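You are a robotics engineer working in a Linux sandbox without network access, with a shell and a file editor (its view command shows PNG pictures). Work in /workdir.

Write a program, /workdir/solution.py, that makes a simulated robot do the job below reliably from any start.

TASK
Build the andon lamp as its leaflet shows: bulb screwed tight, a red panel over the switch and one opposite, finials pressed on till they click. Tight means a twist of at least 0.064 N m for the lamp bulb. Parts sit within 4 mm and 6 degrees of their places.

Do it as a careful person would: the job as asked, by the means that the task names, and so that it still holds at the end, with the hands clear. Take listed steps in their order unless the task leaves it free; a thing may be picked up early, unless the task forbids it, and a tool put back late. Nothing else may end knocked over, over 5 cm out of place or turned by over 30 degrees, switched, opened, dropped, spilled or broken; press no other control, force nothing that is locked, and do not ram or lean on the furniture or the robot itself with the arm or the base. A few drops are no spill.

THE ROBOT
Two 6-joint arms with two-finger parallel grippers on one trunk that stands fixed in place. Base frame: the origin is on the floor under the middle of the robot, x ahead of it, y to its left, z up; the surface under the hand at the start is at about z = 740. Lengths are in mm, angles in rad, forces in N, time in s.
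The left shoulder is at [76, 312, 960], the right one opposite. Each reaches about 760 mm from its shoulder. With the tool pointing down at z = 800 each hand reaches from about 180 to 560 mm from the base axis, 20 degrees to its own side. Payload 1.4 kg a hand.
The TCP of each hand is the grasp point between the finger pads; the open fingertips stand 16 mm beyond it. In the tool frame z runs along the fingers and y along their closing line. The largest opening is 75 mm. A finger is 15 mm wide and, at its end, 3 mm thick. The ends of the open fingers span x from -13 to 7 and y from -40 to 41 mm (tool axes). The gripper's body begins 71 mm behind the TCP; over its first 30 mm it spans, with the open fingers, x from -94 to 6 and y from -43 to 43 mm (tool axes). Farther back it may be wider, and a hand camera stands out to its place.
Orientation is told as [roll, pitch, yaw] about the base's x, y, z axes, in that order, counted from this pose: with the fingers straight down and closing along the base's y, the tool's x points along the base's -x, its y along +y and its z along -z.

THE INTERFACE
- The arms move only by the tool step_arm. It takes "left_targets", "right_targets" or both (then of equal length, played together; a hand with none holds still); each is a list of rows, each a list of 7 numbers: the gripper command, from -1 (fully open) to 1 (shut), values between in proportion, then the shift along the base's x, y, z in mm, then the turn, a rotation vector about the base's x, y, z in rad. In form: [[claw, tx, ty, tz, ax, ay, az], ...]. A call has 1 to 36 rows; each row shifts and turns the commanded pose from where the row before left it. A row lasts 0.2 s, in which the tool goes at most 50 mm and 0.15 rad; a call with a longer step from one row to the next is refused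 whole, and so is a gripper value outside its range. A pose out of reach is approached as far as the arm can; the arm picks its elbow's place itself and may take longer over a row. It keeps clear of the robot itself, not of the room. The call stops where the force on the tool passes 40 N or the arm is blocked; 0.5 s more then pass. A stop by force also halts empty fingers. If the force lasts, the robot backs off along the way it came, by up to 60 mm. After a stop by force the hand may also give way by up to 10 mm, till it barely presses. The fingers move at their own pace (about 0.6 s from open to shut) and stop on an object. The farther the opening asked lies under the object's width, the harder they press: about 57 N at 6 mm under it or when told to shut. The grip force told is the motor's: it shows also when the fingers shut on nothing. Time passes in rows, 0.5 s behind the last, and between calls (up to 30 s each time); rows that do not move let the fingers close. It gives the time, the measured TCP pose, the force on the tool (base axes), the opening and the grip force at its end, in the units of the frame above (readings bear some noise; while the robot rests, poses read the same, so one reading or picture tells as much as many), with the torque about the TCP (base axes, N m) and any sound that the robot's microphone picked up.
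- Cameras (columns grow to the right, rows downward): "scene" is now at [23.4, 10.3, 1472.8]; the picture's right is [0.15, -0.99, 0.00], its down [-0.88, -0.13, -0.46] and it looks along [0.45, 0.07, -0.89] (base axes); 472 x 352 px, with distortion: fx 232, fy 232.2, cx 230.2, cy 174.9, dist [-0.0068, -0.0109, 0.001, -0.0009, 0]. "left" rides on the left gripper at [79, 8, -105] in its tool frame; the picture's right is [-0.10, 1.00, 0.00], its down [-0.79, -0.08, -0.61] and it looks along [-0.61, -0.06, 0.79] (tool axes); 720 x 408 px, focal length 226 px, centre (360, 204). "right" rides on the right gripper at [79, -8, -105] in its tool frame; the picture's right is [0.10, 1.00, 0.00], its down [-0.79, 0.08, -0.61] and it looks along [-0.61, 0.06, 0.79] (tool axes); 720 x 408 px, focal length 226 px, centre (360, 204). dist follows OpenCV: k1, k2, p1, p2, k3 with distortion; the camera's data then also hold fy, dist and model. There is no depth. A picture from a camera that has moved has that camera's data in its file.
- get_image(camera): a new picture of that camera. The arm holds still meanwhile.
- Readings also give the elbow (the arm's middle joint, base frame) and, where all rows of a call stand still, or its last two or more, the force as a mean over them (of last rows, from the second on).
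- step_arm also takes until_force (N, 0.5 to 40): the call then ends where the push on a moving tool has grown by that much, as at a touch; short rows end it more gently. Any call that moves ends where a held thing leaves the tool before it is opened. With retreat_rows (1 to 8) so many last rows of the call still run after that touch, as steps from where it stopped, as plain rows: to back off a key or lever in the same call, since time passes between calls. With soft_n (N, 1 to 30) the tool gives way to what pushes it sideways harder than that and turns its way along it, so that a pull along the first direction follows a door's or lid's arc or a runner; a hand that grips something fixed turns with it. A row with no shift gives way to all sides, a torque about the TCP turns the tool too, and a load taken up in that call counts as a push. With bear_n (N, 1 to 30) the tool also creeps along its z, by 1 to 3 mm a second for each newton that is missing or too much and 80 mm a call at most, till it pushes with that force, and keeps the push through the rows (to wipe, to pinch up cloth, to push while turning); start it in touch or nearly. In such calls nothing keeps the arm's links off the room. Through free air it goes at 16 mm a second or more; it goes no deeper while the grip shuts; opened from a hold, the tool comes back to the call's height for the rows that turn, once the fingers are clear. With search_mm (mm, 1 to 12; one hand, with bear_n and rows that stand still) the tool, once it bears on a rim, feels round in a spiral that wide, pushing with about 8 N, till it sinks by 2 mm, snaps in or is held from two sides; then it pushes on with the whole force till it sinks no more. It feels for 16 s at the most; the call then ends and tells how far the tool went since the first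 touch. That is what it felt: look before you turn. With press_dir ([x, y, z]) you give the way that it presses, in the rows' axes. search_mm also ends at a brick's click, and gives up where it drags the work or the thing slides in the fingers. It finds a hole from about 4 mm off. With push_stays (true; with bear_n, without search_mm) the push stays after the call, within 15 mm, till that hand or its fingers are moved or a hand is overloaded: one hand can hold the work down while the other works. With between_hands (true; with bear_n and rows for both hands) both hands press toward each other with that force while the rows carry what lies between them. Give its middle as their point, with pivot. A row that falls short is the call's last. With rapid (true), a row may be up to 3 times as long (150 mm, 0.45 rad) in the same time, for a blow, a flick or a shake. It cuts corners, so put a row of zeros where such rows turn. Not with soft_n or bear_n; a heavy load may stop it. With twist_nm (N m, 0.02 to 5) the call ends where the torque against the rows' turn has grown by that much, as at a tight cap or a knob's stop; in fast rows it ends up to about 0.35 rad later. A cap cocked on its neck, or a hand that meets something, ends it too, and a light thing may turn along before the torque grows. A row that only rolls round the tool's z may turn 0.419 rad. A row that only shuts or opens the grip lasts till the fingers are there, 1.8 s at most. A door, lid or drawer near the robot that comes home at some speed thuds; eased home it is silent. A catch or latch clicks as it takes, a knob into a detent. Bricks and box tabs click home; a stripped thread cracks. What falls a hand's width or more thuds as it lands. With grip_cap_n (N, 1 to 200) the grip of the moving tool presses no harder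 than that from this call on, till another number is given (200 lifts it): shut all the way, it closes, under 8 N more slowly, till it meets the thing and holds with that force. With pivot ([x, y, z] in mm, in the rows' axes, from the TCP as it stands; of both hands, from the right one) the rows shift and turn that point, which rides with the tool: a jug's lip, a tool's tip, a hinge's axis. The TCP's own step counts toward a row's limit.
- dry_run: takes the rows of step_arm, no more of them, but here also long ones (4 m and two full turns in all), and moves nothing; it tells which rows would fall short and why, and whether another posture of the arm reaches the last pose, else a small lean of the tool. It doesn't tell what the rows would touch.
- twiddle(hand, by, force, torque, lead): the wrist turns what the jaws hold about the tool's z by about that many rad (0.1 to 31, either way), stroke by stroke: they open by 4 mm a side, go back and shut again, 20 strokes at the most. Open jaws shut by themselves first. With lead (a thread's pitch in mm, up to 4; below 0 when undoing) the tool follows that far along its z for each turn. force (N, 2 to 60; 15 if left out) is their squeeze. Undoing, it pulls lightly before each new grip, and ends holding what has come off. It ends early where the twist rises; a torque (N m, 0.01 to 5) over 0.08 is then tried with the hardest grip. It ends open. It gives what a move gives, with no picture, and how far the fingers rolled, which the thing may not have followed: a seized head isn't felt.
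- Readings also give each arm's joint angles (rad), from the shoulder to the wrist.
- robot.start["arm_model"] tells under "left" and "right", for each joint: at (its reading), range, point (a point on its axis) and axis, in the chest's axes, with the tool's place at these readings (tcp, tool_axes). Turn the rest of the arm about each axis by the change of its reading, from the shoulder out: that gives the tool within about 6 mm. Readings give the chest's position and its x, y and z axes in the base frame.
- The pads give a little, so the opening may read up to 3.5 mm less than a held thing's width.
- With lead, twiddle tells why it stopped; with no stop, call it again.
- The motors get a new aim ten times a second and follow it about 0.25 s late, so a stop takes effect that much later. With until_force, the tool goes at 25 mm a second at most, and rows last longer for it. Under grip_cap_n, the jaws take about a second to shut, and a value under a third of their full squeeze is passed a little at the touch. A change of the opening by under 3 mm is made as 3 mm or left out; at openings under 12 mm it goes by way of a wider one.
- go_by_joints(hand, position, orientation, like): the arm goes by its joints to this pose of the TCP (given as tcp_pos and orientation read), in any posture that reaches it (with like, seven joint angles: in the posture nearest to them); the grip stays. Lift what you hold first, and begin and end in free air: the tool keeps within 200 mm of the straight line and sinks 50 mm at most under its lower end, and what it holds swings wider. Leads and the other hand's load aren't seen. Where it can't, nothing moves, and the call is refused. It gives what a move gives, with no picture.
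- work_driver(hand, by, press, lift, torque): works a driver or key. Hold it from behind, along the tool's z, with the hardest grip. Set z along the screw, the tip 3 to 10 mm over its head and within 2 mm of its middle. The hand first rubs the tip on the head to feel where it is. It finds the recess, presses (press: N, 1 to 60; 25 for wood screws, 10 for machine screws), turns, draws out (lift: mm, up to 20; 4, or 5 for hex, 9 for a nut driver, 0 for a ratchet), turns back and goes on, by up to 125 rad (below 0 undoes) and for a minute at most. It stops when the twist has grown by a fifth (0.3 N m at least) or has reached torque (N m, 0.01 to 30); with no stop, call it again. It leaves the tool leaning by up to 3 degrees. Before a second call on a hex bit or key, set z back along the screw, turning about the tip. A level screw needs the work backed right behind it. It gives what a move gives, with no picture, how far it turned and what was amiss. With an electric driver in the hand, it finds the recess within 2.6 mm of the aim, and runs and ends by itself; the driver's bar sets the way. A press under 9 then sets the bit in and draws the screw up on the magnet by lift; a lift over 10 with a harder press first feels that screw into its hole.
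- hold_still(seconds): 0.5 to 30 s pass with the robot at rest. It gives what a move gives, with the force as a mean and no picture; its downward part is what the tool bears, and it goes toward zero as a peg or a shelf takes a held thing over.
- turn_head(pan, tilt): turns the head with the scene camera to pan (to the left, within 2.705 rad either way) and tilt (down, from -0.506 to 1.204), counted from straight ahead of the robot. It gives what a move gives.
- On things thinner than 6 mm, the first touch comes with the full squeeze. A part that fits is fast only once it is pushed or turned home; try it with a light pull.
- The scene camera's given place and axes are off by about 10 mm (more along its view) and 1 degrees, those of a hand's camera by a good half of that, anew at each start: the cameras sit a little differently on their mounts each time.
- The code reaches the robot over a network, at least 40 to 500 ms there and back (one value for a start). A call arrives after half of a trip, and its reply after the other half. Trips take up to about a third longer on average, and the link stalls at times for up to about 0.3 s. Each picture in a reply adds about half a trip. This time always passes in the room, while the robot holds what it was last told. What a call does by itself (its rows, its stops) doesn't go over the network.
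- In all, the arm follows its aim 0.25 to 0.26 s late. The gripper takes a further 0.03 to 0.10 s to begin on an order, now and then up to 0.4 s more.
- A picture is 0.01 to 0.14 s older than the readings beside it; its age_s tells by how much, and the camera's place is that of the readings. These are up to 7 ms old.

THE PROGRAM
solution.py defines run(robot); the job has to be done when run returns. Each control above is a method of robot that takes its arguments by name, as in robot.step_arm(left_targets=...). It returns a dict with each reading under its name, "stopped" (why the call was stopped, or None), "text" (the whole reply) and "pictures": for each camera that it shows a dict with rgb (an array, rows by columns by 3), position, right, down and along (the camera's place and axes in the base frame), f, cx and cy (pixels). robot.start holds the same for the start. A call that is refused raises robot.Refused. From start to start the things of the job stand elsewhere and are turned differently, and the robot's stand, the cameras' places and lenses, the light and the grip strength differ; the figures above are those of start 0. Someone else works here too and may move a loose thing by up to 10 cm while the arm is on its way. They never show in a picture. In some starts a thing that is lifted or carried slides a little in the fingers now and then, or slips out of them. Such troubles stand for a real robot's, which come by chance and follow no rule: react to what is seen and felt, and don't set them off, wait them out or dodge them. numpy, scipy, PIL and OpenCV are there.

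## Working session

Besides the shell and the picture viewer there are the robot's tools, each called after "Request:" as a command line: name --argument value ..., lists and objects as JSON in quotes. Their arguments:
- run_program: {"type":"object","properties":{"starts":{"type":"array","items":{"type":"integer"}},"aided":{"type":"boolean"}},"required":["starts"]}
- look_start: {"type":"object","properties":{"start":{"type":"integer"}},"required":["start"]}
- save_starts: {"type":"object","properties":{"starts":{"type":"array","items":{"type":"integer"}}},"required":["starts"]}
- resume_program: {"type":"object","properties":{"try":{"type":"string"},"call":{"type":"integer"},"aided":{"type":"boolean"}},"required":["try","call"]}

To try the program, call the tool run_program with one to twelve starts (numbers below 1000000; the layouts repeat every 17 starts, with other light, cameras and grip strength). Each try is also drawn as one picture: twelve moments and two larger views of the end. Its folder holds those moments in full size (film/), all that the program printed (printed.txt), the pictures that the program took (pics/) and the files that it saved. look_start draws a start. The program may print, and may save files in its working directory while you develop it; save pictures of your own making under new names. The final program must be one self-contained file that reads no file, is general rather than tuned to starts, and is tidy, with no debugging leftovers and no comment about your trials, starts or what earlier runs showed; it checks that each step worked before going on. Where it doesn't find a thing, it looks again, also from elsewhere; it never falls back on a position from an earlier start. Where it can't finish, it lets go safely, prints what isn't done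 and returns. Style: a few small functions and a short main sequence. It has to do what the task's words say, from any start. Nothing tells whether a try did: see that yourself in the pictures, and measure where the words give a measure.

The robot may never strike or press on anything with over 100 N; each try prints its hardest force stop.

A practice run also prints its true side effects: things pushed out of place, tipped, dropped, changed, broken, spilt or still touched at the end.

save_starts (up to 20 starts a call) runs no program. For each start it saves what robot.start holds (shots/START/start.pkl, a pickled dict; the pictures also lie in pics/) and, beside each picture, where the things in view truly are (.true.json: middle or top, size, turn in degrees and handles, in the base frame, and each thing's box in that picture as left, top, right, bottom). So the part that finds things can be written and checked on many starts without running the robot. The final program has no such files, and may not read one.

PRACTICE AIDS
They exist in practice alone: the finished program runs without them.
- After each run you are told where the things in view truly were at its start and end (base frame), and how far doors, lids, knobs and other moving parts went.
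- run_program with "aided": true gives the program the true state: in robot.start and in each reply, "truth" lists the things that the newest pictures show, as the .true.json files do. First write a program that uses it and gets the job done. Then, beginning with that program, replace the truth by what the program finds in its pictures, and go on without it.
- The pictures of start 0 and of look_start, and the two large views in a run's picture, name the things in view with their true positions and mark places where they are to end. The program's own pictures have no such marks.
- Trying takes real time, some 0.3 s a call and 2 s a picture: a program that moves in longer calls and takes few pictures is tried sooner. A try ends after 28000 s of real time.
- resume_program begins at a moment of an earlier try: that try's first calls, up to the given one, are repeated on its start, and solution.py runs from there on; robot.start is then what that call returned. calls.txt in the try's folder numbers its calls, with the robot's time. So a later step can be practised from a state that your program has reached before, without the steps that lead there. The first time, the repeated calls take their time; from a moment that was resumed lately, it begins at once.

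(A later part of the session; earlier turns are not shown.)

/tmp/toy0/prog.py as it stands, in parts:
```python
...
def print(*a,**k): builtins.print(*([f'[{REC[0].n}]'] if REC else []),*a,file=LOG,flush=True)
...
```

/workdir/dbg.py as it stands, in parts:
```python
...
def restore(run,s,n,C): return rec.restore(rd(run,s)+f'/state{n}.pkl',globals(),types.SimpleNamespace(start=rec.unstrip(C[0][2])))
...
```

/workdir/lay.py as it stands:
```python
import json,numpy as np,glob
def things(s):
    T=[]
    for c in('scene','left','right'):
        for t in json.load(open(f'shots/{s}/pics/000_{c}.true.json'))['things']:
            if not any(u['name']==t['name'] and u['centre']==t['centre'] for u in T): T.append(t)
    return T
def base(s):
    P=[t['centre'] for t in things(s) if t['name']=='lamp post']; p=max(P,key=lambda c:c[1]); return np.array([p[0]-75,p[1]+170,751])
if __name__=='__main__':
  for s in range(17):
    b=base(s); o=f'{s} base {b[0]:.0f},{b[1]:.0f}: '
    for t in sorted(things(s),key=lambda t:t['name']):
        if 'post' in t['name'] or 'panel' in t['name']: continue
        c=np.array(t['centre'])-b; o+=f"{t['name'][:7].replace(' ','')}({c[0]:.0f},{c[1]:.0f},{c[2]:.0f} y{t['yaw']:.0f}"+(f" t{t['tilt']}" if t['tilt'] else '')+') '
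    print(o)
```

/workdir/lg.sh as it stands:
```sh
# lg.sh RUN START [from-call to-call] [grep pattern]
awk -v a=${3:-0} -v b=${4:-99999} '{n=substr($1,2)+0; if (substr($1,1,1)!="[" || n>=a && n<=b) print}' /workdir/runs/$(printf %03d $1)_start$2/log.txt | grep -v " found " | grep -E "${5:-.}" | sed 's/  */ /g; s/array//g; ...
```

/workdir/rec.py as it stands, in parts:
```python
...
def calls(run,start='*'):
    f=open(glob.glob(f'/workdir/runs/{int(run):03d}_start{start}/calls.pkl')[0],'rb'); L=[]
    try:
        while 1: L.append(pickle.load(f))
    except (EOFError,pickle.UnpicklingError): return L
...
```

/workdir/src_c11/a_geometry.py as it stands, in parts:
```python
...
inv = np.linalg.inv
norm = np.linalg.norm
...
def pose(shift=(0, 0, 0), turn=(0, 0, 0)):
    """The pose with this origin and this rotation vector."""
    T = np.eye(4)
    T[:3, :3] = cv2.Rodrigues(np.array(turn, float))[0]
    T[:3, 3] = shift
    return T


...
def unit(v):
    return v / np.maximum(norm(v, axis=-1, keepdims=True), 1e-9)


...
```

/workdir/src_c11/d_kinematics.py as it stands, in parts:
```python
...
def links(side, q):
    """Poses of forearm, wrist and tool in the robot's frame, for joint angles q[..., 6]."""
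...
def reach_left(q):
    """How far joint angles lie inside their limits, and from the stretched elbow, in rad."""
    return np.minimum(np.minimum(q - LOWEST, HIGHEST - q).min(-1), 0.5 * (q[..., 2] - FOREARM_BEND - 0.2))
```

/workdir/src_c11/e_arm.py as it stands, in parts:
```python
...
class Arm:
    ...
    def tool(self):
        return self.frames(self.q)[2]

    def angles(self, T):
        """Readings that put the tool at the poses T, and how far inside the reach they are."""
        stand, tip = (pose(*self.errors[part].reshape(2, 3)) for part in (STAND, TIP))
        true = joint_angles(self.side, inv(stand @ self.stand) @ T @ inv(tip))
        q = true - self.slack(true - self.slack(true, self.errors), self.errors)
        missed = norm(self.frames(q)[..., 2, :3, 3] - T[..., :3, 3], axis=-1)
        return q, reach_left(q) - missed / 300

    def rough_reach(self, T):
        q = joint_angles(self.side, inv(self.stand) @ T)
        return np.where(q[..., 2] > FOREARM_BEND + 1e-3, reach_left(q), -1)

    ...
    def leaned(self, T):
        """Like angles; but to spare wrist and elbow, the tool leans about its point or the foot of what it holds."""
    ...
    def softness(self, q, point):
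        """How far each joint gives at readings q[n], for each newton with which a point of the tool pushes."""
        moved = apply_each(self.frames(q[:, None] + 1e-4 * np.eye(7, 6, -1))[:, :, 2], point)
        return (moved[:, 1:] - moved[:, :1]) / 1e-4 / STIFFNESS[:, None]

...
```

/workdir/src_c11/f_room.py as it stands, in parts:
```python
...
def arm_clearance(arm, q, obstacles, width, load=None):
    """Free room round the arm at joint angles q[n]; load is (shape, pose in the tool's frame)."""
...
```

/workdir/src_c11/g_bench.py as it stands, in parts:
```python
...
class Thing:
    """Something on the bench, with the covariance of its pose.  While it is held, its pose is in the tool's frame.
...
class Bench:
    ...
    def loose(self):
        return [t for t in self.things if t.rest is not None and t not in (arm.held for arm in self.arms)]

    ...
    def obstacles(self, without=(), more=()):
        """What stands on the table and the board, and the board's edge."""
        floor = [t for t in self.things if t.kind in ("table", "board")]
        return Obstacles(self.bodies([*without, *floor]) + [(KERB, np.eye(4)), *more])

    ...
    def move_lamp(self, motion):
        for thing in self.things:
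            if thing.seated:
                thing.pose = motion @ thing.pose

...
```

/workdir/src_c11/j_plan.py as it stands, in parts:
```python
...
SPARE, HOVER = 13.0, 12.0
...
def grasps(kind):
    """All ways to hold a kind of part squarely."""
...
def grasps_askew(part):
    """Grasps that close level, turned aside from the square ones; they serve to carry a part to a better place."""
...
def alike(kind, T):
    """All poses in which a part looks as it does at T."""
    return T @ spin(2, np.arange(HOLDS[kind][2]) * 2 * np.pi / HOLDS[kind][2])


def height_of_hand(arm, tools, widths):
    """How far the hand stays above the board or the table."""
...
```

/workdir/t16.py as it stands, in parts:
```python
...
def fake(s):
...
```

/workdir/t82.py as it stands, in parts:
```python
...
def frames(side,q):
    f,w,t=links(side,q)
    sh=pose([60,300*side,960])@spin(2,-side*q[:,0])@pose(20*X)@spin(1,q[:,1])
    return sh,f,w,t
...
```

```bash
cd /workdir && cat > t85.py <<'EOF'
from dbg import *
np.set_printoptions(precision=2,suppress=True,linewidth=220)
C=rec.calls(29,97); b,_=restore(29,97,177,C)
b.move_lamp(pose([-90,0,0])@inv(b.base.pose))
part=[t for t in b.loose() if t.kind=='finial' and t.pose[0,3]>100][0]; print(part.pose, inv(b.arms[0].stand)[:3,3])
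for askew in (0,1):
  for arm in b.arms:
    holds=grasps_askew(part) if askew else grasps('finial'); tool=part.pose@holds['tool']
    ok=tool[:,2,2]<0.05; ok&=arm.rough_reach(tool)>-0.3; tool,holds=tool[ok],holds[ok]
    above=height_of_hand(arm,tool,holds['width']+SPARE)
    q,reach=arm.leaned(tool); 
    room=arm_clearance(arm,q,b.obstacles([part]),holds['width']+SPARE)
    tilt=np.degrees(np.arccos(-tool[:,2,2]))
    print(askew,arm.name,len(tool),(above>.5).sum(),(reach>0).sum(),((reach>0)&(above>.5)).sum(),((reach>0)&(above>.5)&(room>1)).sum())
    k=np.flatnonzero(reach>0); k=k[np.argsort(-np.minimum(above[k],room[k]-.5))[:8]]
    for i in k: print('   tilt',tilt[i].round(),'y',tool[i,:3,1],'z',tool[i,:3,2],'xup',tool[i,2,0].round(2),'above',above[i].round(1),'room',room[i].round(1),'reach',reach[i].round(2),holds['width'][i].round(1))
EOF
OMP_NUM_THREADS=1 python t85.py; grep -n "def ground" -A8 src/*.py; python lay.py | head -30
```

```text
[[  -0.      0.08    1.    149.62]
 [  -0.      1.     -0.08 -130.72]
 [  -1.     -0.     -0.     -3.06]
 [   0.      0.      0.      1.  ]] [482.04 -20.55 751.  ]
0 left 229 0 189 0 0
   tilt 67.0 y [ 0.04  0.5  -0.87] z [ 0.59 -0.71 -0.38] xup -0.32 above -24.6 room -8.8 reach 0.21 15.6
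   tilt 67.0 y [ 0.04  0.5  -0.87] z [ 0.59 -0.71 -0.38] xup -0.32 above -25.4 room -7.4 reach 0.2 15.6
   tilt 60.0 y [ 0.06  0.7  -0.71] z [ 0.66 -0.56 -0.5 ] xup -0.5 above -25.9 room -6.3 reach 0.21 15.6
   tilt 60.0 y [ 0.06  0.7  -0.71] z [ 0.66 -0.56 -0.5 ] xup -0.5 above -26.9 room -5.2 reach 0.2 15.6
   tilt 56.0 y [ 0.07  0.86 -0.5 ] z [ 0.74 -0.38 -0.56] xup -0.66 above -30.8 room -0.8 reach 0.16 15.6
   tilt 69.0 y [ 0.04  0.5  -0.87] z [ 0.65 -0.67 -0.35] xup -0.35 above -31.2 room -7.6 reach 0.27 15.6
   tilt 69.0 y [ 0.04  0.5  -0.87] z [ 0.65 -0.67 -0.35] xup -0.35 above -31.9 room -7.5 reach 0.26 15.6
   tilt 56.0 y [ 0.07  0.86 -0.5 ] z [ 0.74 -0.38 -0.56] xup -0.66 above -31.9 room -0.7 reach 0.15 15.6
0 right 542 8 390 8 0
   tilt 38.0 y [ 0.08  0.96 -0.26] z [ 0.55 -0.26 -0.79] xup -0.55 above -1.2 room 0.1 reach 0.16 15.6
   tilt 42.0 y [ 0.08  0.96 -0.26] z [ 0.62 -0.25 -0.74] xup -0.62 above -1.5 room 2.5 reach 0.28 15.6
   tilt 38.0 y [ 0.08  0.96 -0.26] z [ 0.55 -0.26 -0.79] xup -0.55 above -2.8 room -1.0 reach 0.16 15.6
   tilt 42.0 y [ 0.08  0.96 -0.26] z [ 0.62 -0.25 -0.74] xup -0.62 above -3.0 room 2.6 reach 0.28 15.6
   tilt 45.0 y [ 0.08  1.   -0.  ] z [ 0.7  -0.06 -0.71] xup -0.71 above -4.8 room -4.7 reach 0.46 15.6
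   tilt 36.0 y [0.07 0.86 0.5 ] z [ 0.38  0.44 -0.81] xup -0.3 above -5.5 room -5.1 reach 0.21 15.6
   tilt 36.0 y [0.07 0.86 0.5 ] z [ 0.38  0.44 -0.81] xup -0.3 above -3.9 room -5.2 reach 0.21 15.6
   tilt 40.0 y [ 0.08  1.   -0.  ] z [ 0.64 -0.05 -0.77] xup -0.64 above 2.7 room -5.5 reach 0.4 15.6
1 left 143 0 143 0 0
   tilt 60.0 y [ 0.7   0.71 -0.  ] z [ 0.61 -0.61 -0.5 ] xup -0.87 above -44.1 room -1.6 reach 0.18 21.2
   tilt 60.0 y [ 0.51  0.86 -0.  ] z [ 0.75 -0.44 -0.5 ] xup -0.87 above -44.1 room 0.1 reach 0.18 20.4
   tilt 60.0 y [0.7  0.71 0.01] z [ 0.62 -0.61 -0.5 ] xup -0.87 above -44.4 room -1.6 reach 0.18 21.2
   tilt 60.0 y [0.51 0.86 0.01] z [ 0.75 -0.43 -0.5 ] xup -0.87 above -44.4 room -0.1 reach 0.18 20.4
   tilt 60.0 y [ 0.7   0.71 -0.01] z [ 0.61 -0.61 -0.5 ] xup -0.87 above -44.4 room -1.3 reach 0.18 21.2
   tilt 60.0 y [ 0.51  0.86 -0.01] z [ 0.74 -0.44 -0.5 ] xup -0.87 above -44.4 room -0.2 reach 0.18 20.4
   tilt 60.0 y [ 0.51  0.86 -0.  ] z [ 0.75 -0.44 -0.5 ] xup -0.87 above -45.1 room -0.1 reach 0.17 20.4
   tilt 60.0 y [ 0.7   0.71 -0.  ] z [ 0.61 -0.61 -0.5 ] xup -0.87 above -45.1 room -0.6 reach 0.16 21.2
1 right 819 224 702 184 10
   tilt 40.0 y [ 0.3   0.95 -0.01] z [ 0.61 -0.2  -0.77] xup -0.64 above 2.5 room 3.1 reach 0.33 18.5
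   tilt 40.0 y [ 0.3   0.95 -0.  ] z [ 0.61 -0.19 -0.77] xup -0.64 above 2.7 room 2.4 reach 0.34 18.5
   tilt 40.0 y [ 0.51  0.86 -0.  ] z [ 0.55 -0.33 -0.77] xup -0.64 above 2.7 room 2.0 reach 0.23 20.4
   tilt 40.0 y [0.51 0.86 0.01] z [ 0.56 -0.32 -0.77] xup -0.64 above 2.5 room 1.8 reach 0.24 20.4
   tilt 40.0 y [ 0.3   0.95 -0.  ] z [ 0.61 -0.19 -0.77] xup -0.64 above 1.2 room 2.1 reach 0.33 18.5
   tilt 40.0 y [0.3  0.95 0.01] z [ 0.62 -0.18 -0.77] xup -0.64 above 2.5 room 1.7 reach 0.34 18.5
   tilt 40.0 y [ 0.3   0.95 -0.01] z [ 0.61 -0.2  -0.77] xup -0.64 above 1.0 room 2.9 reach 0.32 18.5
   tilt 40.0 y [0.51 0.86 0.01] z [ 0.56 -0.32 -0.77] xup -0.64 above 1.0 room 1.6 reach 0.23 20.4
src/h_find.py:5:def ground(points):
src/h_find.py-6-    """Height of the board or the table under points."""
src/h_find.py-7-    x, y = points[..., 0], points[..., 1]
src/h_find.py-8-    return np.where((x > FELT[0][0] - 3) & (x < FELT[0][1] + 3) & (abs(y) < FELT[1][1] + 3), 0.0, TABLE_TOP)
src/h_find.py-9-
src/h_find.py-10-
src/h_find.py-11-def floor_grid(bench, step, centre, radius):
src/h_find.py-12-    """Points just over the places round a centre where a part may lie."""
src/h_find.py-13-    points = np.mgrid[-270:235:step, -540:600:step, 0:1].reshape(3, -1).T.astype(float)
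0 base 440,50: battery(-183,-67,8 y159) brassf(12,-107,9 y-174) bulbho(-192,-248,15 y-104) lampbu(19,-360,16 y30 t90) lipped(43,424,11 y-82) lipped(-58,445,11 y36) plainr(-50,275,5 y0) plainr(-50,320,5 y0) 
1 base 490,0: battery(138,41,4 y91 t38) brassf(-42,146,9 y93) bulbho(-184,-199,15 y-123) lampbu(-164,-284,16 y55 t90) lipped(73,358,11 y-75) lipped(-63,502,0 y-21) plainr(-101,271,5 y-12) plainr(-131,419,5 y172) 
2 base 490,50: battery(174,38,-3 y89) brassf(30,-136,9 y150) bulbho(149,-223,11 y140 t11) lampbu(7,-457,13 y-71 t123) lipped(41,366,11 y-6) lipped(-139,434,11 y-129) plainr(-50,275,5 y0) plainr(35,457,3 y-157 t13) 
3 base 490,50: battery(-43,-264,8 y-60) brassf(-116,-17,9 y110) bulbho(-188,-240,15 y-138) lampbu(-182,-360,16 y23 t90) lipped(34,356,11 y177) lipped(-37,505,0 y31) plainr(-50,275,5 y0) plainr(-50,320,5 y0) 
4 base 440,150: battery(-130,52,8 y-76) brassf(125,-204,9 y-29) bulbho(-176,-26,15 y-44) lampbu(-164,-288,16 y-79 t90) lipped(-50,365,11 y0) lipped(-18,476,-2 y17 t90) plainr(-183,349,5 y81) plainr(-50,320,5 y0) 
5 base 440,-50: battery(-123,-253,8 y-76) brassf(-222,-11,-3 y-128 t90) bulbho(-214,-114,14 y127 t15) lampbu(114,-319,16 y-60 t90) lipped(-88,373,11 y67) lipped(81,346,11 y-69) plainr(-50,275,5 y0) plainr(9,529,-6 y-147) 
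6 base 440,50: battery(-198,-178,8 y178) brassf(142,-66,-3 y-71 t104) bulbho(-61,-238,15 y-59) lampbu(15,-373,16 y-14 t90) lipped(59,419,11 y40) lipped(-108,478,-2 y-179 t90) plainr(-50,275,5 y0) plainr(-89,322,5 y179) 
7 base 490,-50: battery(-159,-39,8 y-147) brassf(-16,-154,9 y-28) bulbho(162,-180,10 y-108 t12) lampbu(10,-411,16 y-99 t90) lipped(-50,365,11 y0) lipped(10,464,7 y60 t11) plainr(-50,275,5 y0) plainr(-50,320,5 y0) 
8 base 490,150: battery(-180,-81,8 y75) brassf(-121,47,9 y-85) bulbho(-92,-154,15 y-159) lampbu(4,-380,16 y62 t90) lipped(-5,472,-2 y-176 t90) lipped(-50,410,11 y0) plainr(5,275,5 y175) plainr(-83,326,5 y-8) 
9 base 490,100: battery(-177,-156,8 y-167) brassf(-62,-207,9 y-7) bulbho(-99,-270,15 y-21) lampbu(-6,-383,16 y14 t90) lipped(-50,365,11 y0) lipped(-50,410,11 y0) plainr(-50,275,5 y0) plainr(-35,520,-2 y152 t90) 
10 base 490,150: battery(-96,-182,8 y107) brassf(-204,-196,9 y-2) bulbho(8,-238,15 y125) lampbu(-62,-325,16 y74 t90) lipped(-50,365,11 y0) lipped(-43,467,7 y-133 t11) plainr(-50,275,5 y0) plainr(-50,320,5 y0) 
11 base 440,50: battery(-169,-201,8 y92) brassf(-177,-12,9 y-116) bulbho(-35,-211,15 y-37) lampbu(19,-388,16 y66 t90) lipped(-80,330,11 y174) lipped(-50,410,11 y0) plainr(-50,275,5 y0) plainr(21,513,-6 y-18) 
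12 base 490,0: battery(-168,-86,8 y9) brassf(-128,77,9 y95) bulbho(-199,-261,15 y99) lampbu(-67,-408,16 y-18 t90) lipped(-146,392,11 y-177) lipped(-121,488,3 y30 t90) plainr(-50,275,5 y0) plainr(-109,322,5 y5) 
13 base 440,50: battery(-170,-245,8 y171) brassf(111,-188,9 y-135) bulbho(8,-270,15 y100) lampbu(122,-289,16 y86 t94) lipped(-57,483,0 y31) lipped(-50,410,11 y0) plainr(-50,275,5 y0) plainr(-124,351,5 y-177) 
14 base 440,0: battery(118,72,8 y-126) brassf(-201,20,9 y93) bulbho(-19,-220,15 y151) lampbu(88,-402,16 y24 t90) lipped(-161,367,11 y90) lipped(-32,390,11 y13) plainr(15,293,5 y150) plainr(-13,513,-6 y-154) 
15 base 440,100: battery(-103,-213,8 y-64) brassf(-175,6,9 y139) bulbho(-198,-182,15 y-60) lampbu(-185,-303,16 y-61 t90) lipped(69,382,11 y89) lipped(-52,508,0 y-66) plainr(-50,275,5 y0) plainr(-50,320,5 y0) 
16 base 490,150: battery(-61,-214,8 y-109) brassf(152,-138,-2 y15) bulbho(-194,-130,15 y50) lampbu(-170,-335,16 y175 t90) lipped(13,410,11 y-53) lipped(-86,500,0 y180) plainr(-50,275,5 y0) plainr(-50,320,5 y0) 
```

```bash
cd /workdir && sed -i 's/t.pose\[0,3\]>100\]/t.pose[0,3]>100 and t.pose[1,3]>0]/' t85.py && OMP_NUM_THREADS=1 python t85.py; cat t16.py | head -50
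```

```text
[[  0.93   0.35   0.   137.78]
 [ -0.35   0.93  -0.    27.41]
 [ -0.     0.     1.    -1.86]
 [  0.     0.     0.     1.  ]] [482.04 -20.55 751.  ]
0 left 298 7 253 7 0
   tilt 35.0 y [0.1  0.99 0.  ] z [ 0.57 -0.06 -0.82] xup -0.57 above 0.6 room -0.5 reach 0.17 15.6
   tilt 35.0 y [0.35 0.93 0.  ] z [ 0.54 -0.2  -0.82] xup -0.57 above 0.6 room -0.7 reach 0.21 15.6
   tilt 35.0 y [0.35 0.93 0.  ] z [ 0.54 -0.2  -0.82] xup -0.57 above 2.2 room -1.5 reach 0.22 15.6
   tilt 35.0 y [0.1  0.99 0.  ] z [ 0.57 -0.06 -0.82] xup -0.57 above 2.2 room -1.6 reach 0.17 15.6
   tilt 40.0 y [0.35 0.93 0.  ] z [ 0.6  -0.23 -0.77] xup -0.64 above 0.4 room -5.8 reach 0.32 15.6
   tilt 40.0 y [0.35 0.93 0.  ] z [ 0.6  -0.23 -0.77] xup -0.64 above 1.9 room -7.0 reach 0.32 15.6
   tilt 35.0 y [ 0.77  0.63 -0.  ] z [ 0.36 -0.44 -0.82] xup -0.57 above -8.8 room -8.0 reach 0.15 15.6
   tilt 35.0 y [0.58 0.81 0.  ] z [ 0.47 -0.34 -0.82] xup -0.57 above -8.8 room -4.7 reach 0.21 15.6
0 right 288 5 253 5 0
   tilt 35.0 y [-0.41  0.91  0.  ] z [ 0.52  0.24 -0.82] xup -0.57 above 0.6 room -2.0 reach 0.04 15.6
   tilt 40.0 y [-0.41  0.91  0.  ] z [ 0.59  0.26 -0.77] xup -0.64 above 0.4 room -3.7 reach 0.14 15.6
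   tilt 40.0 y [-0.41  0.91  0.  ] z [ 0.59  0.26 -0.77] xup -0.64 above 1.9 room -4.9 reach 0.15 15.6
   tilt 35.0 y [-0.16  0.99  0.  ] z [ 0.57  0.09 -0.82] xup -0.57 above 2.2 room -7.2 reach 0.04 15.6
   tilt 35.0 y [-0.41  0.91  0.  ] z [ 0.52  0.24 -0.82] xup -0.57 above -8.8 room -2.9 reach 0.04 15.6
   tilt 35.0 y [-0.63  0.77  0.  ] z [ 0.44  0.36 -0.82] xup -0.57 above -8.8 room -1.6 reach 0.04 15.6
   tilt 40.0 y [-0.63  0.77  0.  ] z [ 0.5   0.41 -0.77] xup -0.64 above -9.1 room -1.5 reach 0.15 15.6
   tilt 40.0 y [-0.81  0.58  0.  ] z [ 0.38  0.52 -0.77] xup -0.64 above -9.1 room -0.9 reach 0.05 15.6
1 left 1430 51 1241 44 0
   tilt 35.0 y [0.03 1.   0.  ] z [ 0.57 -0.02 -0.82] xup -0.57 above 0.6 room 0.3 reach 0.14 15.7
   tilt 35.0 y [0.02 1.   0.  ] z [ 0.57 -0.01 -0.82] xup -0.57 above 0.6 room 0.3 reach 0.14 15.7
   tilt 35.0 y [0.06 1.   0.  ] z [ 0.57 -0.03 -0.82] xup -0.57 above 0.6 room -0.1 reach 0.15 15.7
   tilt 35.0 y [0.1  0.99 0.  ] z [ 0.57 -0.06 -0.82] xup -0.57 above 0.6 room -0.5 reach 0.17 15.7
   tilt 35.0 y [0.02 1.   0.  ] z [ 0.57 -0.01 -0.82] xup -0.57 above 2.2 room -0.5 reach 0.14 15.7
   tilt 35.0 y [0.03 1.   0.  ] z [ 0.57 -0.02 -0.82] xup -0.57 above 2.2 room -0.7 reach 0.15 15.7
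   tilt 35.0 y [0.35 0.93 0.  ] z [ 0.54 -0.2  -0.82] xup -0.57 above 0.6 room -0.8 reach 0.21 15.8
   tilt 35.0 y [0.14 0.99 0.  ] z [ 0.57 -0.08 -0.82] xup -0.57 above 0.6 room -0.8 reach 0.18 15.7
1 right 1289 33 1134 31 0
   tilt 35.0 y [-0.45  0.89  0.  ] z [ 0.51  0.26 -0.82] xup -0.57 above 0.6 room -1.2 reach 0.04 15.7
   tilt 40.0 y [-0.48  0.88  0.  ] z [ 0.57  0.31 -0.77] xup -0.64 above 0.4 room -1.8 reach 0.15 15.7
   tilt 40.0 y [-0.49  0.87  0.  ] z [ 0.56  0.31 -0.77] xup -0.64 above 0.4 room -1.8 reach 0.15 15.7
   tilt 40.0 y [-0.45  0.89  0.  ] z [ 0.57  0.29 -0.77] xup -0.64 above 0.4 room -1.9 reach 0.14 15.7
   tilt 35.0 y [-0.41  0.91  0.  ] z [ 0.52  0.24 -0.82] xup -0.57 above 0.6 room -2.0 reach 0.04 15.8
   tilt 35.0 y [-0.37  0.93  0.  ] z [ 0.53  0.21 -0.82] xup -0.57 above 0.6 room -3.5 reach 0.04 15.7
   tilt 40.0 y [-0.41  0.91  0.  ] z [ 0.59  0.26 -0.77] xup -0.64 above 0.4 room -3.7 reach 0.14 15.8
   tilt 35.0 y [-0.37  0.93  0.  ] z [ 0.53  0.21 -0.82] xup -0.57 above 2.2 room -4.2 reach 0.04 15.7
from dat import *
def fake(s):
    st=pickle.load(open(f'shots/{s}/start.pkl','rb')); b=Bench(types.SimpleNamespace(start=st)); v=View(st['pictures']['scene']); O=pose(-lay.base(s))
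    for a in b.arms: a.stand=O; a.q=a.aim=PARKED
    if not b.find_board(v): v.pose=O@v.told
    for a in b.arms: a.stand=O; a.errors[9]=float(os.environ.get('J4',0))
    b.find_leaflet(v)
    for t in [t for t in lay.things(s) if 'finial' not in t['name']]+pickle.load(open('/workdir/finials.pkl','rb'))[s]:
        k=NAMES[t['name']]
        if k=='post' or 'panel' in k: continue
        T=pose(np.array(t['centre'])-lay.base(s),np.radians(t['yaw'])*Z)
        if t['tilt']>60: T=T@pose(turn=np.radians(t['tilt'])*(X if 'rail' in k else Y))
        elif t['tilt']>25: T=T@pose(turn=-np.radians(t['tilt'])*X*np.sign(np.sin(np.radians(t['yaw'])))*-1)
        else: T=raised(T,max(0,-Obstacles([(SHAPES[k],np.eye(4)) for k in ("table","board")]).clearance(SHAPES[k],T[None],4)[0]))
        b.things.append(Thing(k,T)); b.things[-1].rest=0
    return b
if __name__=='__main__':
  for s in map(int,sys.argv[1:]):
    b=fake(s); o=''; t0=time.time()
    for seat in lamp_seats(b.base)[:-3]:
        parts=[t for t in b.things if t.kind==seat.kind and not t.seated]
        opts=[first_holds(b,p) for p in parts[:2]]
        pl,p=min([(seat.best_move(b,p,op),p) for p,op in zip(parts,opts)],key=lambda a:a[0].cost)
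        if np.isfinite(pl.cost):
            g=pl.hold['tool']; tl=lambda T:round(np.degrees(np.arccos(-(T@g)[2,2].clip(-1,1))))
            if pl.cost>8 or len(sys.argv)<3: o+=f' {p.kind[:3]}:{pl.arm.name[0]}{pl.cost:.0f}({tl(p.pose)},{tl(pl.goal)})'
        else: o+=f" {p.kind[:3].upper()}:--{''.join(a.name[0] for op in opts for a,_ in op)}"
        p.pose=seat.local; p.seated=True; seat.part=p
    print(s,lay.base(s)[:2],'%.0fs'%(time.time()-t0),o,flush=True)
```

```bash
cd /workdir && for f in runs/029_start*/log.txt; do echo -n "${f:5:12} "; grep -E "pressing|press [0-9].*(snap|click)|does not snap|setback: the (left|right) arm" $f | sed -E 's/\[[0-9]+\] +//; s/press ([0-9]+) \[([^]]*)\] \[([^]]*)\].*/@\1(F \3)/; s/pressing (l|r)[a-z]+ [0-9.]+ /\1/; s/setback: the//' | cut -c1-45 | tr '\n' ' ' | cut -c1-420; echo; done; W=150 ./lg.sh 29 104 579 640 'press|setback' | head -50
```

```text
029_start100 l15.0 [40] @31(F  1.   0.  28.4) l25.0 [32] @24(F -1.3  0.7 21.8) l5.0 [42] @28(F -0.9  0.7 25. ) l15.0 [44] @28(F -2.   0.7 24.4) 

029_start101 l15.0 [40] @25(F -0.2  0.2 23.8)  left arm was stopped: it fell short l20.0 [34] @18(F -1.1  0.3 16.2) l10.0 [42] @28(F  0.2 -0.1 25. ) l15.0 [44] @16(F -1.1  0.9 13.5) 

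029_start102 l15.0 [38] @19(F  0.7  0.7 18.1) r25.0 [28] @24(F -0.4  0.8 24.1) l15.0 [44] @25(F  0.4 -0.1 22.4) l15.0 [42] @19(F  1.3 -0.9 17.8) 

029_start103 
029_start104 l15.0 [36]  left arm was stopped: stopped in row 5 (left l15.0 [36]  left arm was stopped: stopped in row 5 (left l15.0 [38]  left arm was stopped: stopped in row 5 (left l15.0 [36]  left arm was stopped: stopped in row 4 (left l15.0 [38]  left arm was stopped: stopped in row 4 (left l15.0 [36]  left arm was stopped: stopped in row 4 (left l15.0 [38]  left arm was stopped: stopped in row 5 (left l14.0 [38]  left arm 

029_start105 l15.0 [38] @13(F  0.3 -0.1 11.2) l30.0 [26] @14(F  0.6  0.5 13.5) l10.0 [44] @28(F -1.2  1.  23.5) l15.0 [40] @19(F  0.8 -1.3 19. ) 

029_start106 l15.0 [42] @25(F -2.   0.1 22.9)  left arm was stopped: it fell short l15.0 [38] @19(F -5.2  2.8 15.3) l15.0 [40] @19(F -0.6 -0.3 18. ) l15.0 [44] @19(F -0.8 -0.9 18.4) 

029_start107  right arm was stopped: it fell short 

029_start108 l15.0 [38] @25(F -2.2  1.  22.8) r25.0 [28] @19(F -3.8 -1.9 16. ) l15.0 [44] @25(F  0.2  0.3 22.9) r15.0 [44] @16(F  0.8  0.4 14.1) 

029_start97/  left arm was stopped: it fell short l29.0 [24]  finial does not snap on l30.0 [24] @20(F -1.1  1.4 18.2) r20.0 [32] @14(F -0.9 -1.  12.3) l20.0 [40] @22(F  0.8 -0.6 20.8) 

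029_start98/  left arm was stopped: it fell short l15.0 [38] @19(F  0.4 -0.5 17.8) r25.0 [28] @24(F -2.8 -2.1 22.1) l15.0 [44] @16(F -1.   0.5 13.6) r15.0 [42] @25(F -0.4 -2.3 23.1) 

029_start99/ l25.0 [28] @17(F  2.3 -0.4 17.9) r20.0 [34] @20(F -0.8  0.1 19.1) l15.0 [44] @25(F -0.8  1.7 23.5)  right arm was stopped: it fell short r15.0 [44] @19(F  0.4  1.3 18.7) 

[601] pressing left 4.0 15.0 [36]
[602] press 4 [-0.7 -0.3 -1.5 -4.5 10 1.7] [-4.5 1.4 0.4] 14.5 
[603] press 7 [-0.7 -0.1 -2 -5.3 8.2 3.7] [1.1 0.1 6.6] 14.5 
[604] press 10 [-1.2 -0.8 -2.7 -2.6 9.2 2.2] [-3.5 1.6 7.5] 14.5 
[605] press 13 [-1.3 -0.8 -3.6 -3.5 9.6 3] [-1.3 0.7 11] 14.5 
[606] press 16 [-1.3 0.1 -4 -6.2 8.6 2.4] [-0.6 0.4 14.7] 14.5 
[607] press 19 [-1 -0.7 -4.8 -6.1 8.7 2.4] [2.1 -1.1 18.9] 14.5 
[608] press 21 [-1 -0.4 -5.5 -5.7 9.5 2.5] [-2.2 1.3 19.8] 14.5 
[609] press 24 [-2.7 -0.3 -7.8 -3.9 13.1 1.5] [-0.3 -0.9 23.4] 14.5 
[610] press 27 [-2.5 -0.3 -8.4 -5.6 13.9 1] [-1.6 0.7 26.5] 14.5 
[611] press 30 [-3.1 -0.3 -13.3 1 25 1.4] [-1.7 0.2 26.8] 14.5 
[615] setback: the left arm was stopped: stopped in row 5 (left hand): the arm was blocked; the commanded pose is now the measured one
[622] pressing left 4.1 15.0 [36]
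[623] press 4 [-0.3 0.1 -0.8 1.6 1.3 -2.7] [1.7 -0.7 4.8] 14.5 stops so far: 1
[624] press 7 [0 1.1 -1.5 1.4 1.3 -4.7] [3.7 -2.4 9.9] 14.5 stops so far: 1
[625] press 10 [-1 0.1 -2.2 -1.2 0.3 -7.2] [-0.6 -0.3 7.6] 14.5 stops so far: 1
[626] press 13 [-1 1.1 -2.8 -2.2 -1.5 -7.3] [2.2 -1.6 13.8] 14.5 stops so far: 1
[627] press 16 [-0.9 0 -3.6 -2.2 -1.5 -10.3] [1 0.5 15.5] 14.5 stops so far: 1
[628] press 19 [-0.9 0.1 -4 -2.9 1.2 -7.8] [0.1 0.5 19.5] 14.5 stops so far: 1
[629] press 21 [-1.6 -0.6 -5.1 -2 2.9 -9.7] [-4.2 2.1 18.1] 14.5 stops so far: 1
[630] press 24 [-1.5 1.3 -6.6 -0.7 5.6 -5.7] [-1.9 1.3 22.5] 14.5 stops so far: 1
[631] press 27 [-2 -0.2 -7.9 2 6.5 -7.2] [-0.8 0.2 26.2] 14.5 stops so far: 1
[632] press 30 [-2.6 -0 -12.8 5.1 12.7 -9.1] [-2.6 1.3 26.3] 14.5 stops so far: 1
[636] setback: the left arm was stopped: stopped in row 5 (left hand): the arm was blocked; the commanded pose is now the measured one
```

```bash
cd /workdir && cat t83.py; cat t42.py | head -40; cat src/d_kinematics.py
```

```text
from dbg import *
import sys
np.set_printoptions(precision=3,suppress=True,linewidth=220)
C=rec.calls(29,104)
for n in (777,778): print(n,C[n][2]['text'][:900].replace('\n',' | ')); print(np.array(C[n][1]['left_targets']))
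# lead of the command over the tool
for run,s in ((29,104),(29,97),(29,100),(25,85),(25,83)):
  C=rec.calls(run,s); L=open(rd(run,s)+'/log.txt').read().split('\n')
  for l in L:
    if 'pressing' in l:
        n=int(l[1:l.index(']')]); side=l.split()[2]; r=C[n][2]
        def T(r): return pose(r[side+'_tcp_pos'],Rotation.from_euler('xyz',r[side+'_orientation']).as_rotvec())@TOOL_DOWN
        A=T(r); o=''; sd=1 if side=='left' else -1
        for k in range(n+1,n+16):
            R=np.array(C[k][1][side+'_targets']); r=C[k][2]
            if R[:,3].sum()>3: o+=' | release %.0f -> %.0f'%(R[:,3].sum(),T(r)[2,3]-T(C[n][2])[2,3]); break
            for row in R: A=nudged(A,row[1:])
            if r['stopped']: g=gap(P,A); o=o+' BLOCK %.0f %.3f'%(norm(g[:3]),norm(g[3:]))+str(joint_angles(sd,A)-joint_angles(sd,P)); break
            P=T(r); g=gap(P,A); o=' lead %.0f %.3f F%.0f '%(norm(g[:3]),norm(g[3:]),r[side+'_ft_force'][2])+str(joint_angles(sd,A)-joint_angles(sd,P))
        print(s,n,o)
from t16 import *
def give(arm,q,F=30):
    T=links(arm.side,q[:,None]+1e-4*np.eye(7,6,-1))[2]; p=apply_each(T,np.array([0,0,13.]))
    g=-(p[:,1:,2]-p[:,:1,2])/1e-4*F/STIFFNESS; A=links(arm.side,q+g)[2]
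    return norm((A-T[:,0])[:,:3,3],axis=1),Rotation.from_matrix((A@inv(T[:,0]))[:,:3,:3]).magnitude(),reach_left(q+g)
for s in (5,14,1,0,4,10):
    b=fake(s); b.base.pose=pose(-40*X*(lay.base(s)[0]>450)); o=f'{s} {lay.base(s)[:2]} '
    for seat in b.seats[:-4]:
        p=Thing(seat.kind,seat.pose); p.seated=True; seat.part=p; b.things.append(p)
    for seat in b.seats[-4:]:
        H=grasps('finial'); H=H[H['width']<17]; best=[]
        for arm in b.arms:
            tool=(alike('finial',seat.pose)[:1,None]@H['tool']).reshape(-1,4,4); q,r=arm.angles(tool); ok=(r>.03)&(tool[:,2,2]<0)
            if not ok.any(): continue
            q,tool=q[ok],tool[ok]; ok=arm_clearance(arm,q,b.obstacles(),29)>1; q,tool=q[ok],tool[ok]
            d,a,r=give(arm,q); use=np.maximum(d/145,a/.49)+(r<-.05)*9; i=use.argmin(); best.append((30/use[i],arm.name[0],np.degrees(np.arccos(-tool[i,2,2])),(use<1).sum()))
        o+=' | '+' '.join('%s%.0fN t%.0f n%d'%(x[1],x[0],x[2],x[3]) for x in best)
    print(o)


# ---------------------------------------------------------------- kinematics

LOWEST = np.array([-2.583, -1.536, 0.035, -1.536, 0.035, -2.059])
HIGHEST = np.array([3.019, 2.059, 3.054, 1.536, 3.107, 2.059])
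UPPER_ARM, FOREARM, FOREARM_BEND, WRIST = 264.0, 252.24, 0.2402, 74.0
TOOL_DOWN = np.diag([-1.0, 1, -1, 1])
FLANGE = TOOL_DOWN @ pose([44, 0, 166.3])


def spin(axis, angle):
    """Turns about a coordinate axis, for any array of angles."""
    i, j = (axis + 1) % 3, (axis + 2) % 3
    T = np.tile(np.eye(4), np.shape(angle) + (1, 1))
    T[..., i, i] = T[..., j, j] = np.cos(angle)
    T[..., j, i], T[..., i, j] = np.sin(angle), -np.sin(angle)
    return T


def links(side, q):
    """Poses of forearm, wrist and tool in the robot's frame, for joint angles q[..., 6]."""
    q = np.moveaxis(q, -1, 0)
    shoulder = pose([60, 300 * side, 960]) @ spin(2, -side * q[0]) @ pose(20 * X) @ spin(1, q[1])
    forearm = shoulder @ pose(UPPER_ARM * Z) @ spin(1, q[2] - np.pi / 2)
    wrist = forearm @ pose([245, 0, 60]) @ spin(1, q[3] - np.pi / 2) @ pose(-WRIST * Z)
    return forearm, wrist, wrist @ spin(0, side * (q[4] - np.pi / 2)) @ spin(2, side * q[5]) @ FLANGE


def joint_angles(side, T):
    """Joint angles for tool poses T[..., 4, 4]; out of reach, the arm comes out stretched."""
    wrist = T @ inv(FLANGE)
    x, y, z = np.moveaxis(wrist[..., :3, 3] - [60, 300 * side, 960], -1, 0)
    heading = np.arctan2(y, x)
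    R = spin(2, -heading) @ wrist
    pitch, roll = np.arctan2(R[..., 0, 2], R[..., 2, 2]), np.arctan2(R[..., 1, 0], R[..., 1, 1])
    lean = -np.arcsin(np.clip(R[..., 1, 2], -1, 1))
    out, up = np.hypot(x, y) - 20 + WRIST * np.sin(pitch), z + WRIST * np.cos(pitch)
    span = np.hypot(out, up)
    bend = np.arccos(np.clip((span ** 2 - UPPER_ARM ** 2 - FOREARM ** 2) / (2 * UPPER_ARM * FOREARM), -1, 1))
    shoulder = np.arctan2(out, up) - np.arctan2(FOREARM * np.sin(bend), UPPER_ARM + FOREARM * np.cos(bend))
    elbow = bend + FOREARM_BEND
    return np.stack([-side * heading, shoulder, elbow, pitch - shoulder - elbow + np.pi,
                     side * lean + np.pi / 2, side * roll], -1)


def reach_left(q):
    """How far joint angles lie inside their limits, and from the stretched elbow, in rad."""
    return np.minimum(np.minimum(q - LOWEST, HIGHEST - q).min(-1), 0.5 * (q[..., 2] - FOREARM_BEND - 0.2))
```

```bash
cd /workdir && OMP_NUM_THREADS=1 python t83.py | cut -c1-250 | tail -32; grep -l "blocked" runs/0{19,20,22,23,25}*/log.txt | head -20
```

```text
[[ 1.    13.967 -5.822 20.208 -0.057 -0.073 -0.002]
 [ 1.     5.334 -7.576  4.484  0.012 -0.012  0.008]
 [ 1.    15.215 -4.326 28.342 -0.078 -0.094 -0.009]
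 [ 1.     5.123 -7.413  6.603  0.004 -0.016  0.008]
 [ 1.    11.534 -4.023 26.303 -0.059 -0.079 -0.009]
 [ 1.     6.267 -6.056 13.983 -0.018 -0.036  0.002]
 [ 1.     7.509 -4.425 21.49  -0.038 -0.058 -0.005]]
104 601  lead 104 0.314 F27 [-0.     0.158  0.099  0.057  0.008 -0.005] BLOCK 119 0.348[ 0.     0.168  0.141  0.039  0.009 -0.005]
104 622  lead 106 0.326 F26 [-0.     0.172  0.084  0.07  -0.003  0.004] BLOCK 122 0.359[-0.     0.182  0.125  0.052 -0.003  0.004]
104 643  lead 99 0.296 F26 [0.002 0.151 0.094 0.051 0.008 0.002] BLOCK 114 0.330[0.003 0.162 0.135 0.033 0.008 0.002]
104 662  lead 105 0.322 F26 [0.002 0.182 0.066 0.073 0.004 0.002] BLOCK 121 0.355[0.002 0.191 0.112 0.051 0.004 0.002]
104 683  lead 108 0.321 F30 [-0.002  0.178  0.085  0.058  0.004 -0.001] BLOCK 124 0.355[-0.001  0.189  0.124  0.042  0.004 -0.001]
104 703  lead 117 0.351 F30 [0.001 0.191 0.095 0.064 0.007 0.005] BLOCK 131 0.383[0.001 0.203 0.127 0.052 0.007 0.005]
104 724  lead 107 0.323 F29 [-0.001  0.165  0.1    0.058  0.005 -0.002] BLOCK 122 0.357[-0.     0.175  0.144  0.039  0.006 -0.002]
104 745  lead 110 0.326 F30 [0.    0.164 0.114 0.048 0.003 0.004] BLOCK 125 0.360[0.001 0.176 0.151 0.033 0.003 0.004]
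104 765  lead 127 0.420 F32 [ 0.005  0.187  0.102  0.123  0.09  -0.003] | release 121 -> 82
97 631  lead 135 0.437 F24 [-0.001  0.161  0.09   0.184 -0.029 -0.   ] | release 120 -> 4
97 653  lead 110 0.350 F18 [ 0.002  0.126  0.083  0.138  0.051 -0.001] | release 104 -> 1
97 693  lead 62 0.190 F12 [-0.001  0.081  0.059  0.049  0.003 -0.003] | release 58 -> -1
97 743  lead 73 0.234 F21 [0.001 0.114 0.07  0.047 0.031 0.004] | release 71 -> -0
100 476  lead 102 0.324 F28 [ 0.002  0.168  0.089  0.067  0.002 -0.003] | release 101 -> 3
100 522  lead 102 0.324 F22 [0.003 0.139 0.091 0.09  0.056 0.   ] | release 97 -> 0
100 560  lead 75 0.272 F25 [ 0.001  0.109  0.084  0.035  0.149 -0.003] | release 69 -> -0
100 595  lead 78 0.244 F24 [-0.003  0.131  0.088  0.025  0.012 -0.002] | release 77 -> -0
85 478  lead 57 0.177 F13 [ 0.001  0.093  0.045  0.039  0.003 -0.   ] | release 56 -> -2
85 513  lead 97 0.318 F18 [-0.002  0.131  0.064  0.122 -0.023 -0.001] | release 89 -> -1
85 550  lead 72 0.210 F30 [ 0.002  0.129  0.097 -0.016 -0.017  0.002] | release 76 -> -1
85 588  lead 52 0.164 F14 [ 0.001  0.083  0.051  0.031  0.004 -0.001] | release 50 -> -1
83 477  lead 65 0.200 F16 [ 0.001  0.099  0.064  0.037  0.003 -0.002] | release 62 -> -1
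83 525  lead 61 0.194 F12 [0.002 0.082 0.049 0.061 0.032 0.001] | release 58 -> -0
83 559  lead 92 0.332 F30 [-0.005  0.124  0.101  0.026  0.218  0.002] | release 83 -> -1
83 597  lead 46 0.149 F14 [-0.002  0.08   0.044  0.023  0.007  0.003] | release 45 -> -1
runs/022_start52/log.txt
runs/022_start63/log.txt
runs/025_start94/log.txt
```

```bash
cd /workdir && cat > t86.py <<'EOF'
from t16 import *
def strength(arm,q,h,mm=140,rad=.47):
    P=np.arange(2,46,1); T=arm.frames(q)[:,2]; d=-Z+h*unit(T[:,:3,2]*[1,1,0]+1e-9)
    aims=q+np.multiply.outer(P,np.einsum('njk,nk->nj',arm.softness(q,13*Z),d))
    tool,led=links(arm.side,q)[2],links(arm.side,aims)[2]
    a,b,c=norm((led-tool)[...,:3,3],axis=-1)<mm,(led*tool)[...,:3,:3].sum((-1,-2))>1+2*np.cos(rad),reach_left(aims)>-0.01
    n=np.cumprod(a&b&c,axis=0).sum(0); k=n.clip(0,len(P)-1); i=np.arange(len(q))
    return n+1,['d'*(not x)+'r'*(not y)+'j'*(not z) for x,y,z in zip(a[k,i],b[k,i],c[k,i])]
for s,off in ((3,(-40,0)),(3,(-38,-22)),(12,(-40,0)),(12,(-29,0)),(7,(-40,0)),(9,(-40,0)),(8,(-40,0)),(0,(0,0)),(0,(-35,0)),(14,(0,0)),(14,(-35,0)),(15,(0,0))):
    b=fake(s); b.base.pose=pose([*off,0]); o=f'{s} {lay.base(s)[:2]} {off}'; b.things=[t for t in b.things if t.rest is None]
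    for seat in b.seats[:-4]:
        p=Thing(seat.kind,seat.pose); p.seated=True; seat.part=p; b.things.append(p)
    for seat in b.seats[-4:-2]:
        H=grasps('finial'); H=H[H['width']<17]; best={0:[],.1:[],.2:[]}
        for arm in b.arms:
            tool=(alike('finial',seat.pose)[:1,None]@H['tool']).reshape(-1,4,4); q,r=arm.angles(tool); ok=(r>.03)&(tool[:,2,2]<0)
            if not ok.any(): continue
            q,tool=q[ok],tool[ok]; ok=arm_clearance(arm,q,b.obstacles(),29)>1; q,tool=q[ok],tool[ok]
            for h in best:
                if len(q): n,w=strength(arm,q,h); i=n.argmax(); best[h].append((n[i],arm.name[0],round(np.degrees(np.arccos(-tool[i,2,2]))),w[i]))
        o+=' | '+' '.join('%d%s t%d%s'%max(v) for v in best.values())
    print(o,flush=True)
EOF
OMP_NUM_THREADS=1 python t86.py; grep -h "slid\|base \[" runs/029_start*/log.txt | grep "base \[" | head -20
```

```text
3 [490.  50.] (-40, 0) | 40l t15dj 40l t20d 41l t15d | 29r t30dr 31r t25d 32r t25d
3 [490.  50.] (-38, -22) | 36l t25d 38l t20d 38l t25d | 30r t35d 31r t35d 33r t25d
12 [490.   0.] (-40, 0) | 34l t20d 36l t20d 37l t20d | 34r t20d 36r t25d 37r t20d
12 [490.   0.] (-29, 0) | 33l t20dr 34l t20d 36l t20d | 33r t20dr 34r t20d 36r t20d
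7 [490. -50.] (-40, 0) | 29l t25dr 31l t25d 32l t25d | 40r t15dj 40r t20d 41r t15d
9 [490. 100.] (-40, 0) | 43l t10d 43l t10d 43l t15d | 34l t20d 35l t20d 36l t20d
8 [490. 150.] (-40, 0) | 45l t10 45l t10 45l t15 | 39l t15d 40l t15d 40l t15d
0 [440.  50.] (0, 0) | 41l t15d 41l t20d 42l t15d | 31r t25dr 32r t25d 33r t25d
0 [440.  50.] (-35, 0) | 45l t15 45l t15 45l t20 | 37r t20d 38r t20d 38r t20d
14 [440.   0.] (0, 0) | 36l t20d 37l t20d 38l t20d | 36r t20d 37r t20d 38r t20d
14 [440.   0.] (-35, 0) | 43l t10d 43l t10d 43l t15d | 43r t10d 43r t10d 43r t15d
15 [440. 100.] (0, 0) | 45l t10 45l t10 45l t15 | 36l t20d 37l t20d 37l t25d
[114]   base [-43.2   0.2  31.1] [-38.8   1.5  32.9]
[86]   base [-88.3   0.1 -19.7] [-86.1  -0.8 -22.5]
[100]   base [ 11.    0.9 -21.8] [-76.2   2.  -53.7]
[129]   base [ 64.7  -5.1 -20.5] [-10.9  -0.  -70. ]
[107]   base [-104.8   -0.4   25.3] [-100.4    0.9   30.8]
[140]   base [ 71.   -3.3 -12. ] [-29.7  -0.2  11.9]
[153]   base [-12.8  -0.5  12.9] [-38.6   0.2  26.8]
[104]   base [-47.3  -0.5  39.7] [-41.9   1.6  52.7]
[108]   base [-35.3  -0.8 -29.5] [-30.6  -1.8 -31.9]
[105]   base [-65.9  -1.3  27.9] [-61.1   0.2  31.3]
[159]   base [ 64.9  -0.5 -30.7] [ 1.9  1.6 -9.7]
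[121]   base [-103.2    0.4   15.2] [-100.5    1.3   20.7]
[132]   base [ 12.3  -1.2 -13.5] [-89.3   2.4  -1.1]
[177]   base [ 61.5  -5.1 -32.2] [-28.4   1.2 -44.3]
```

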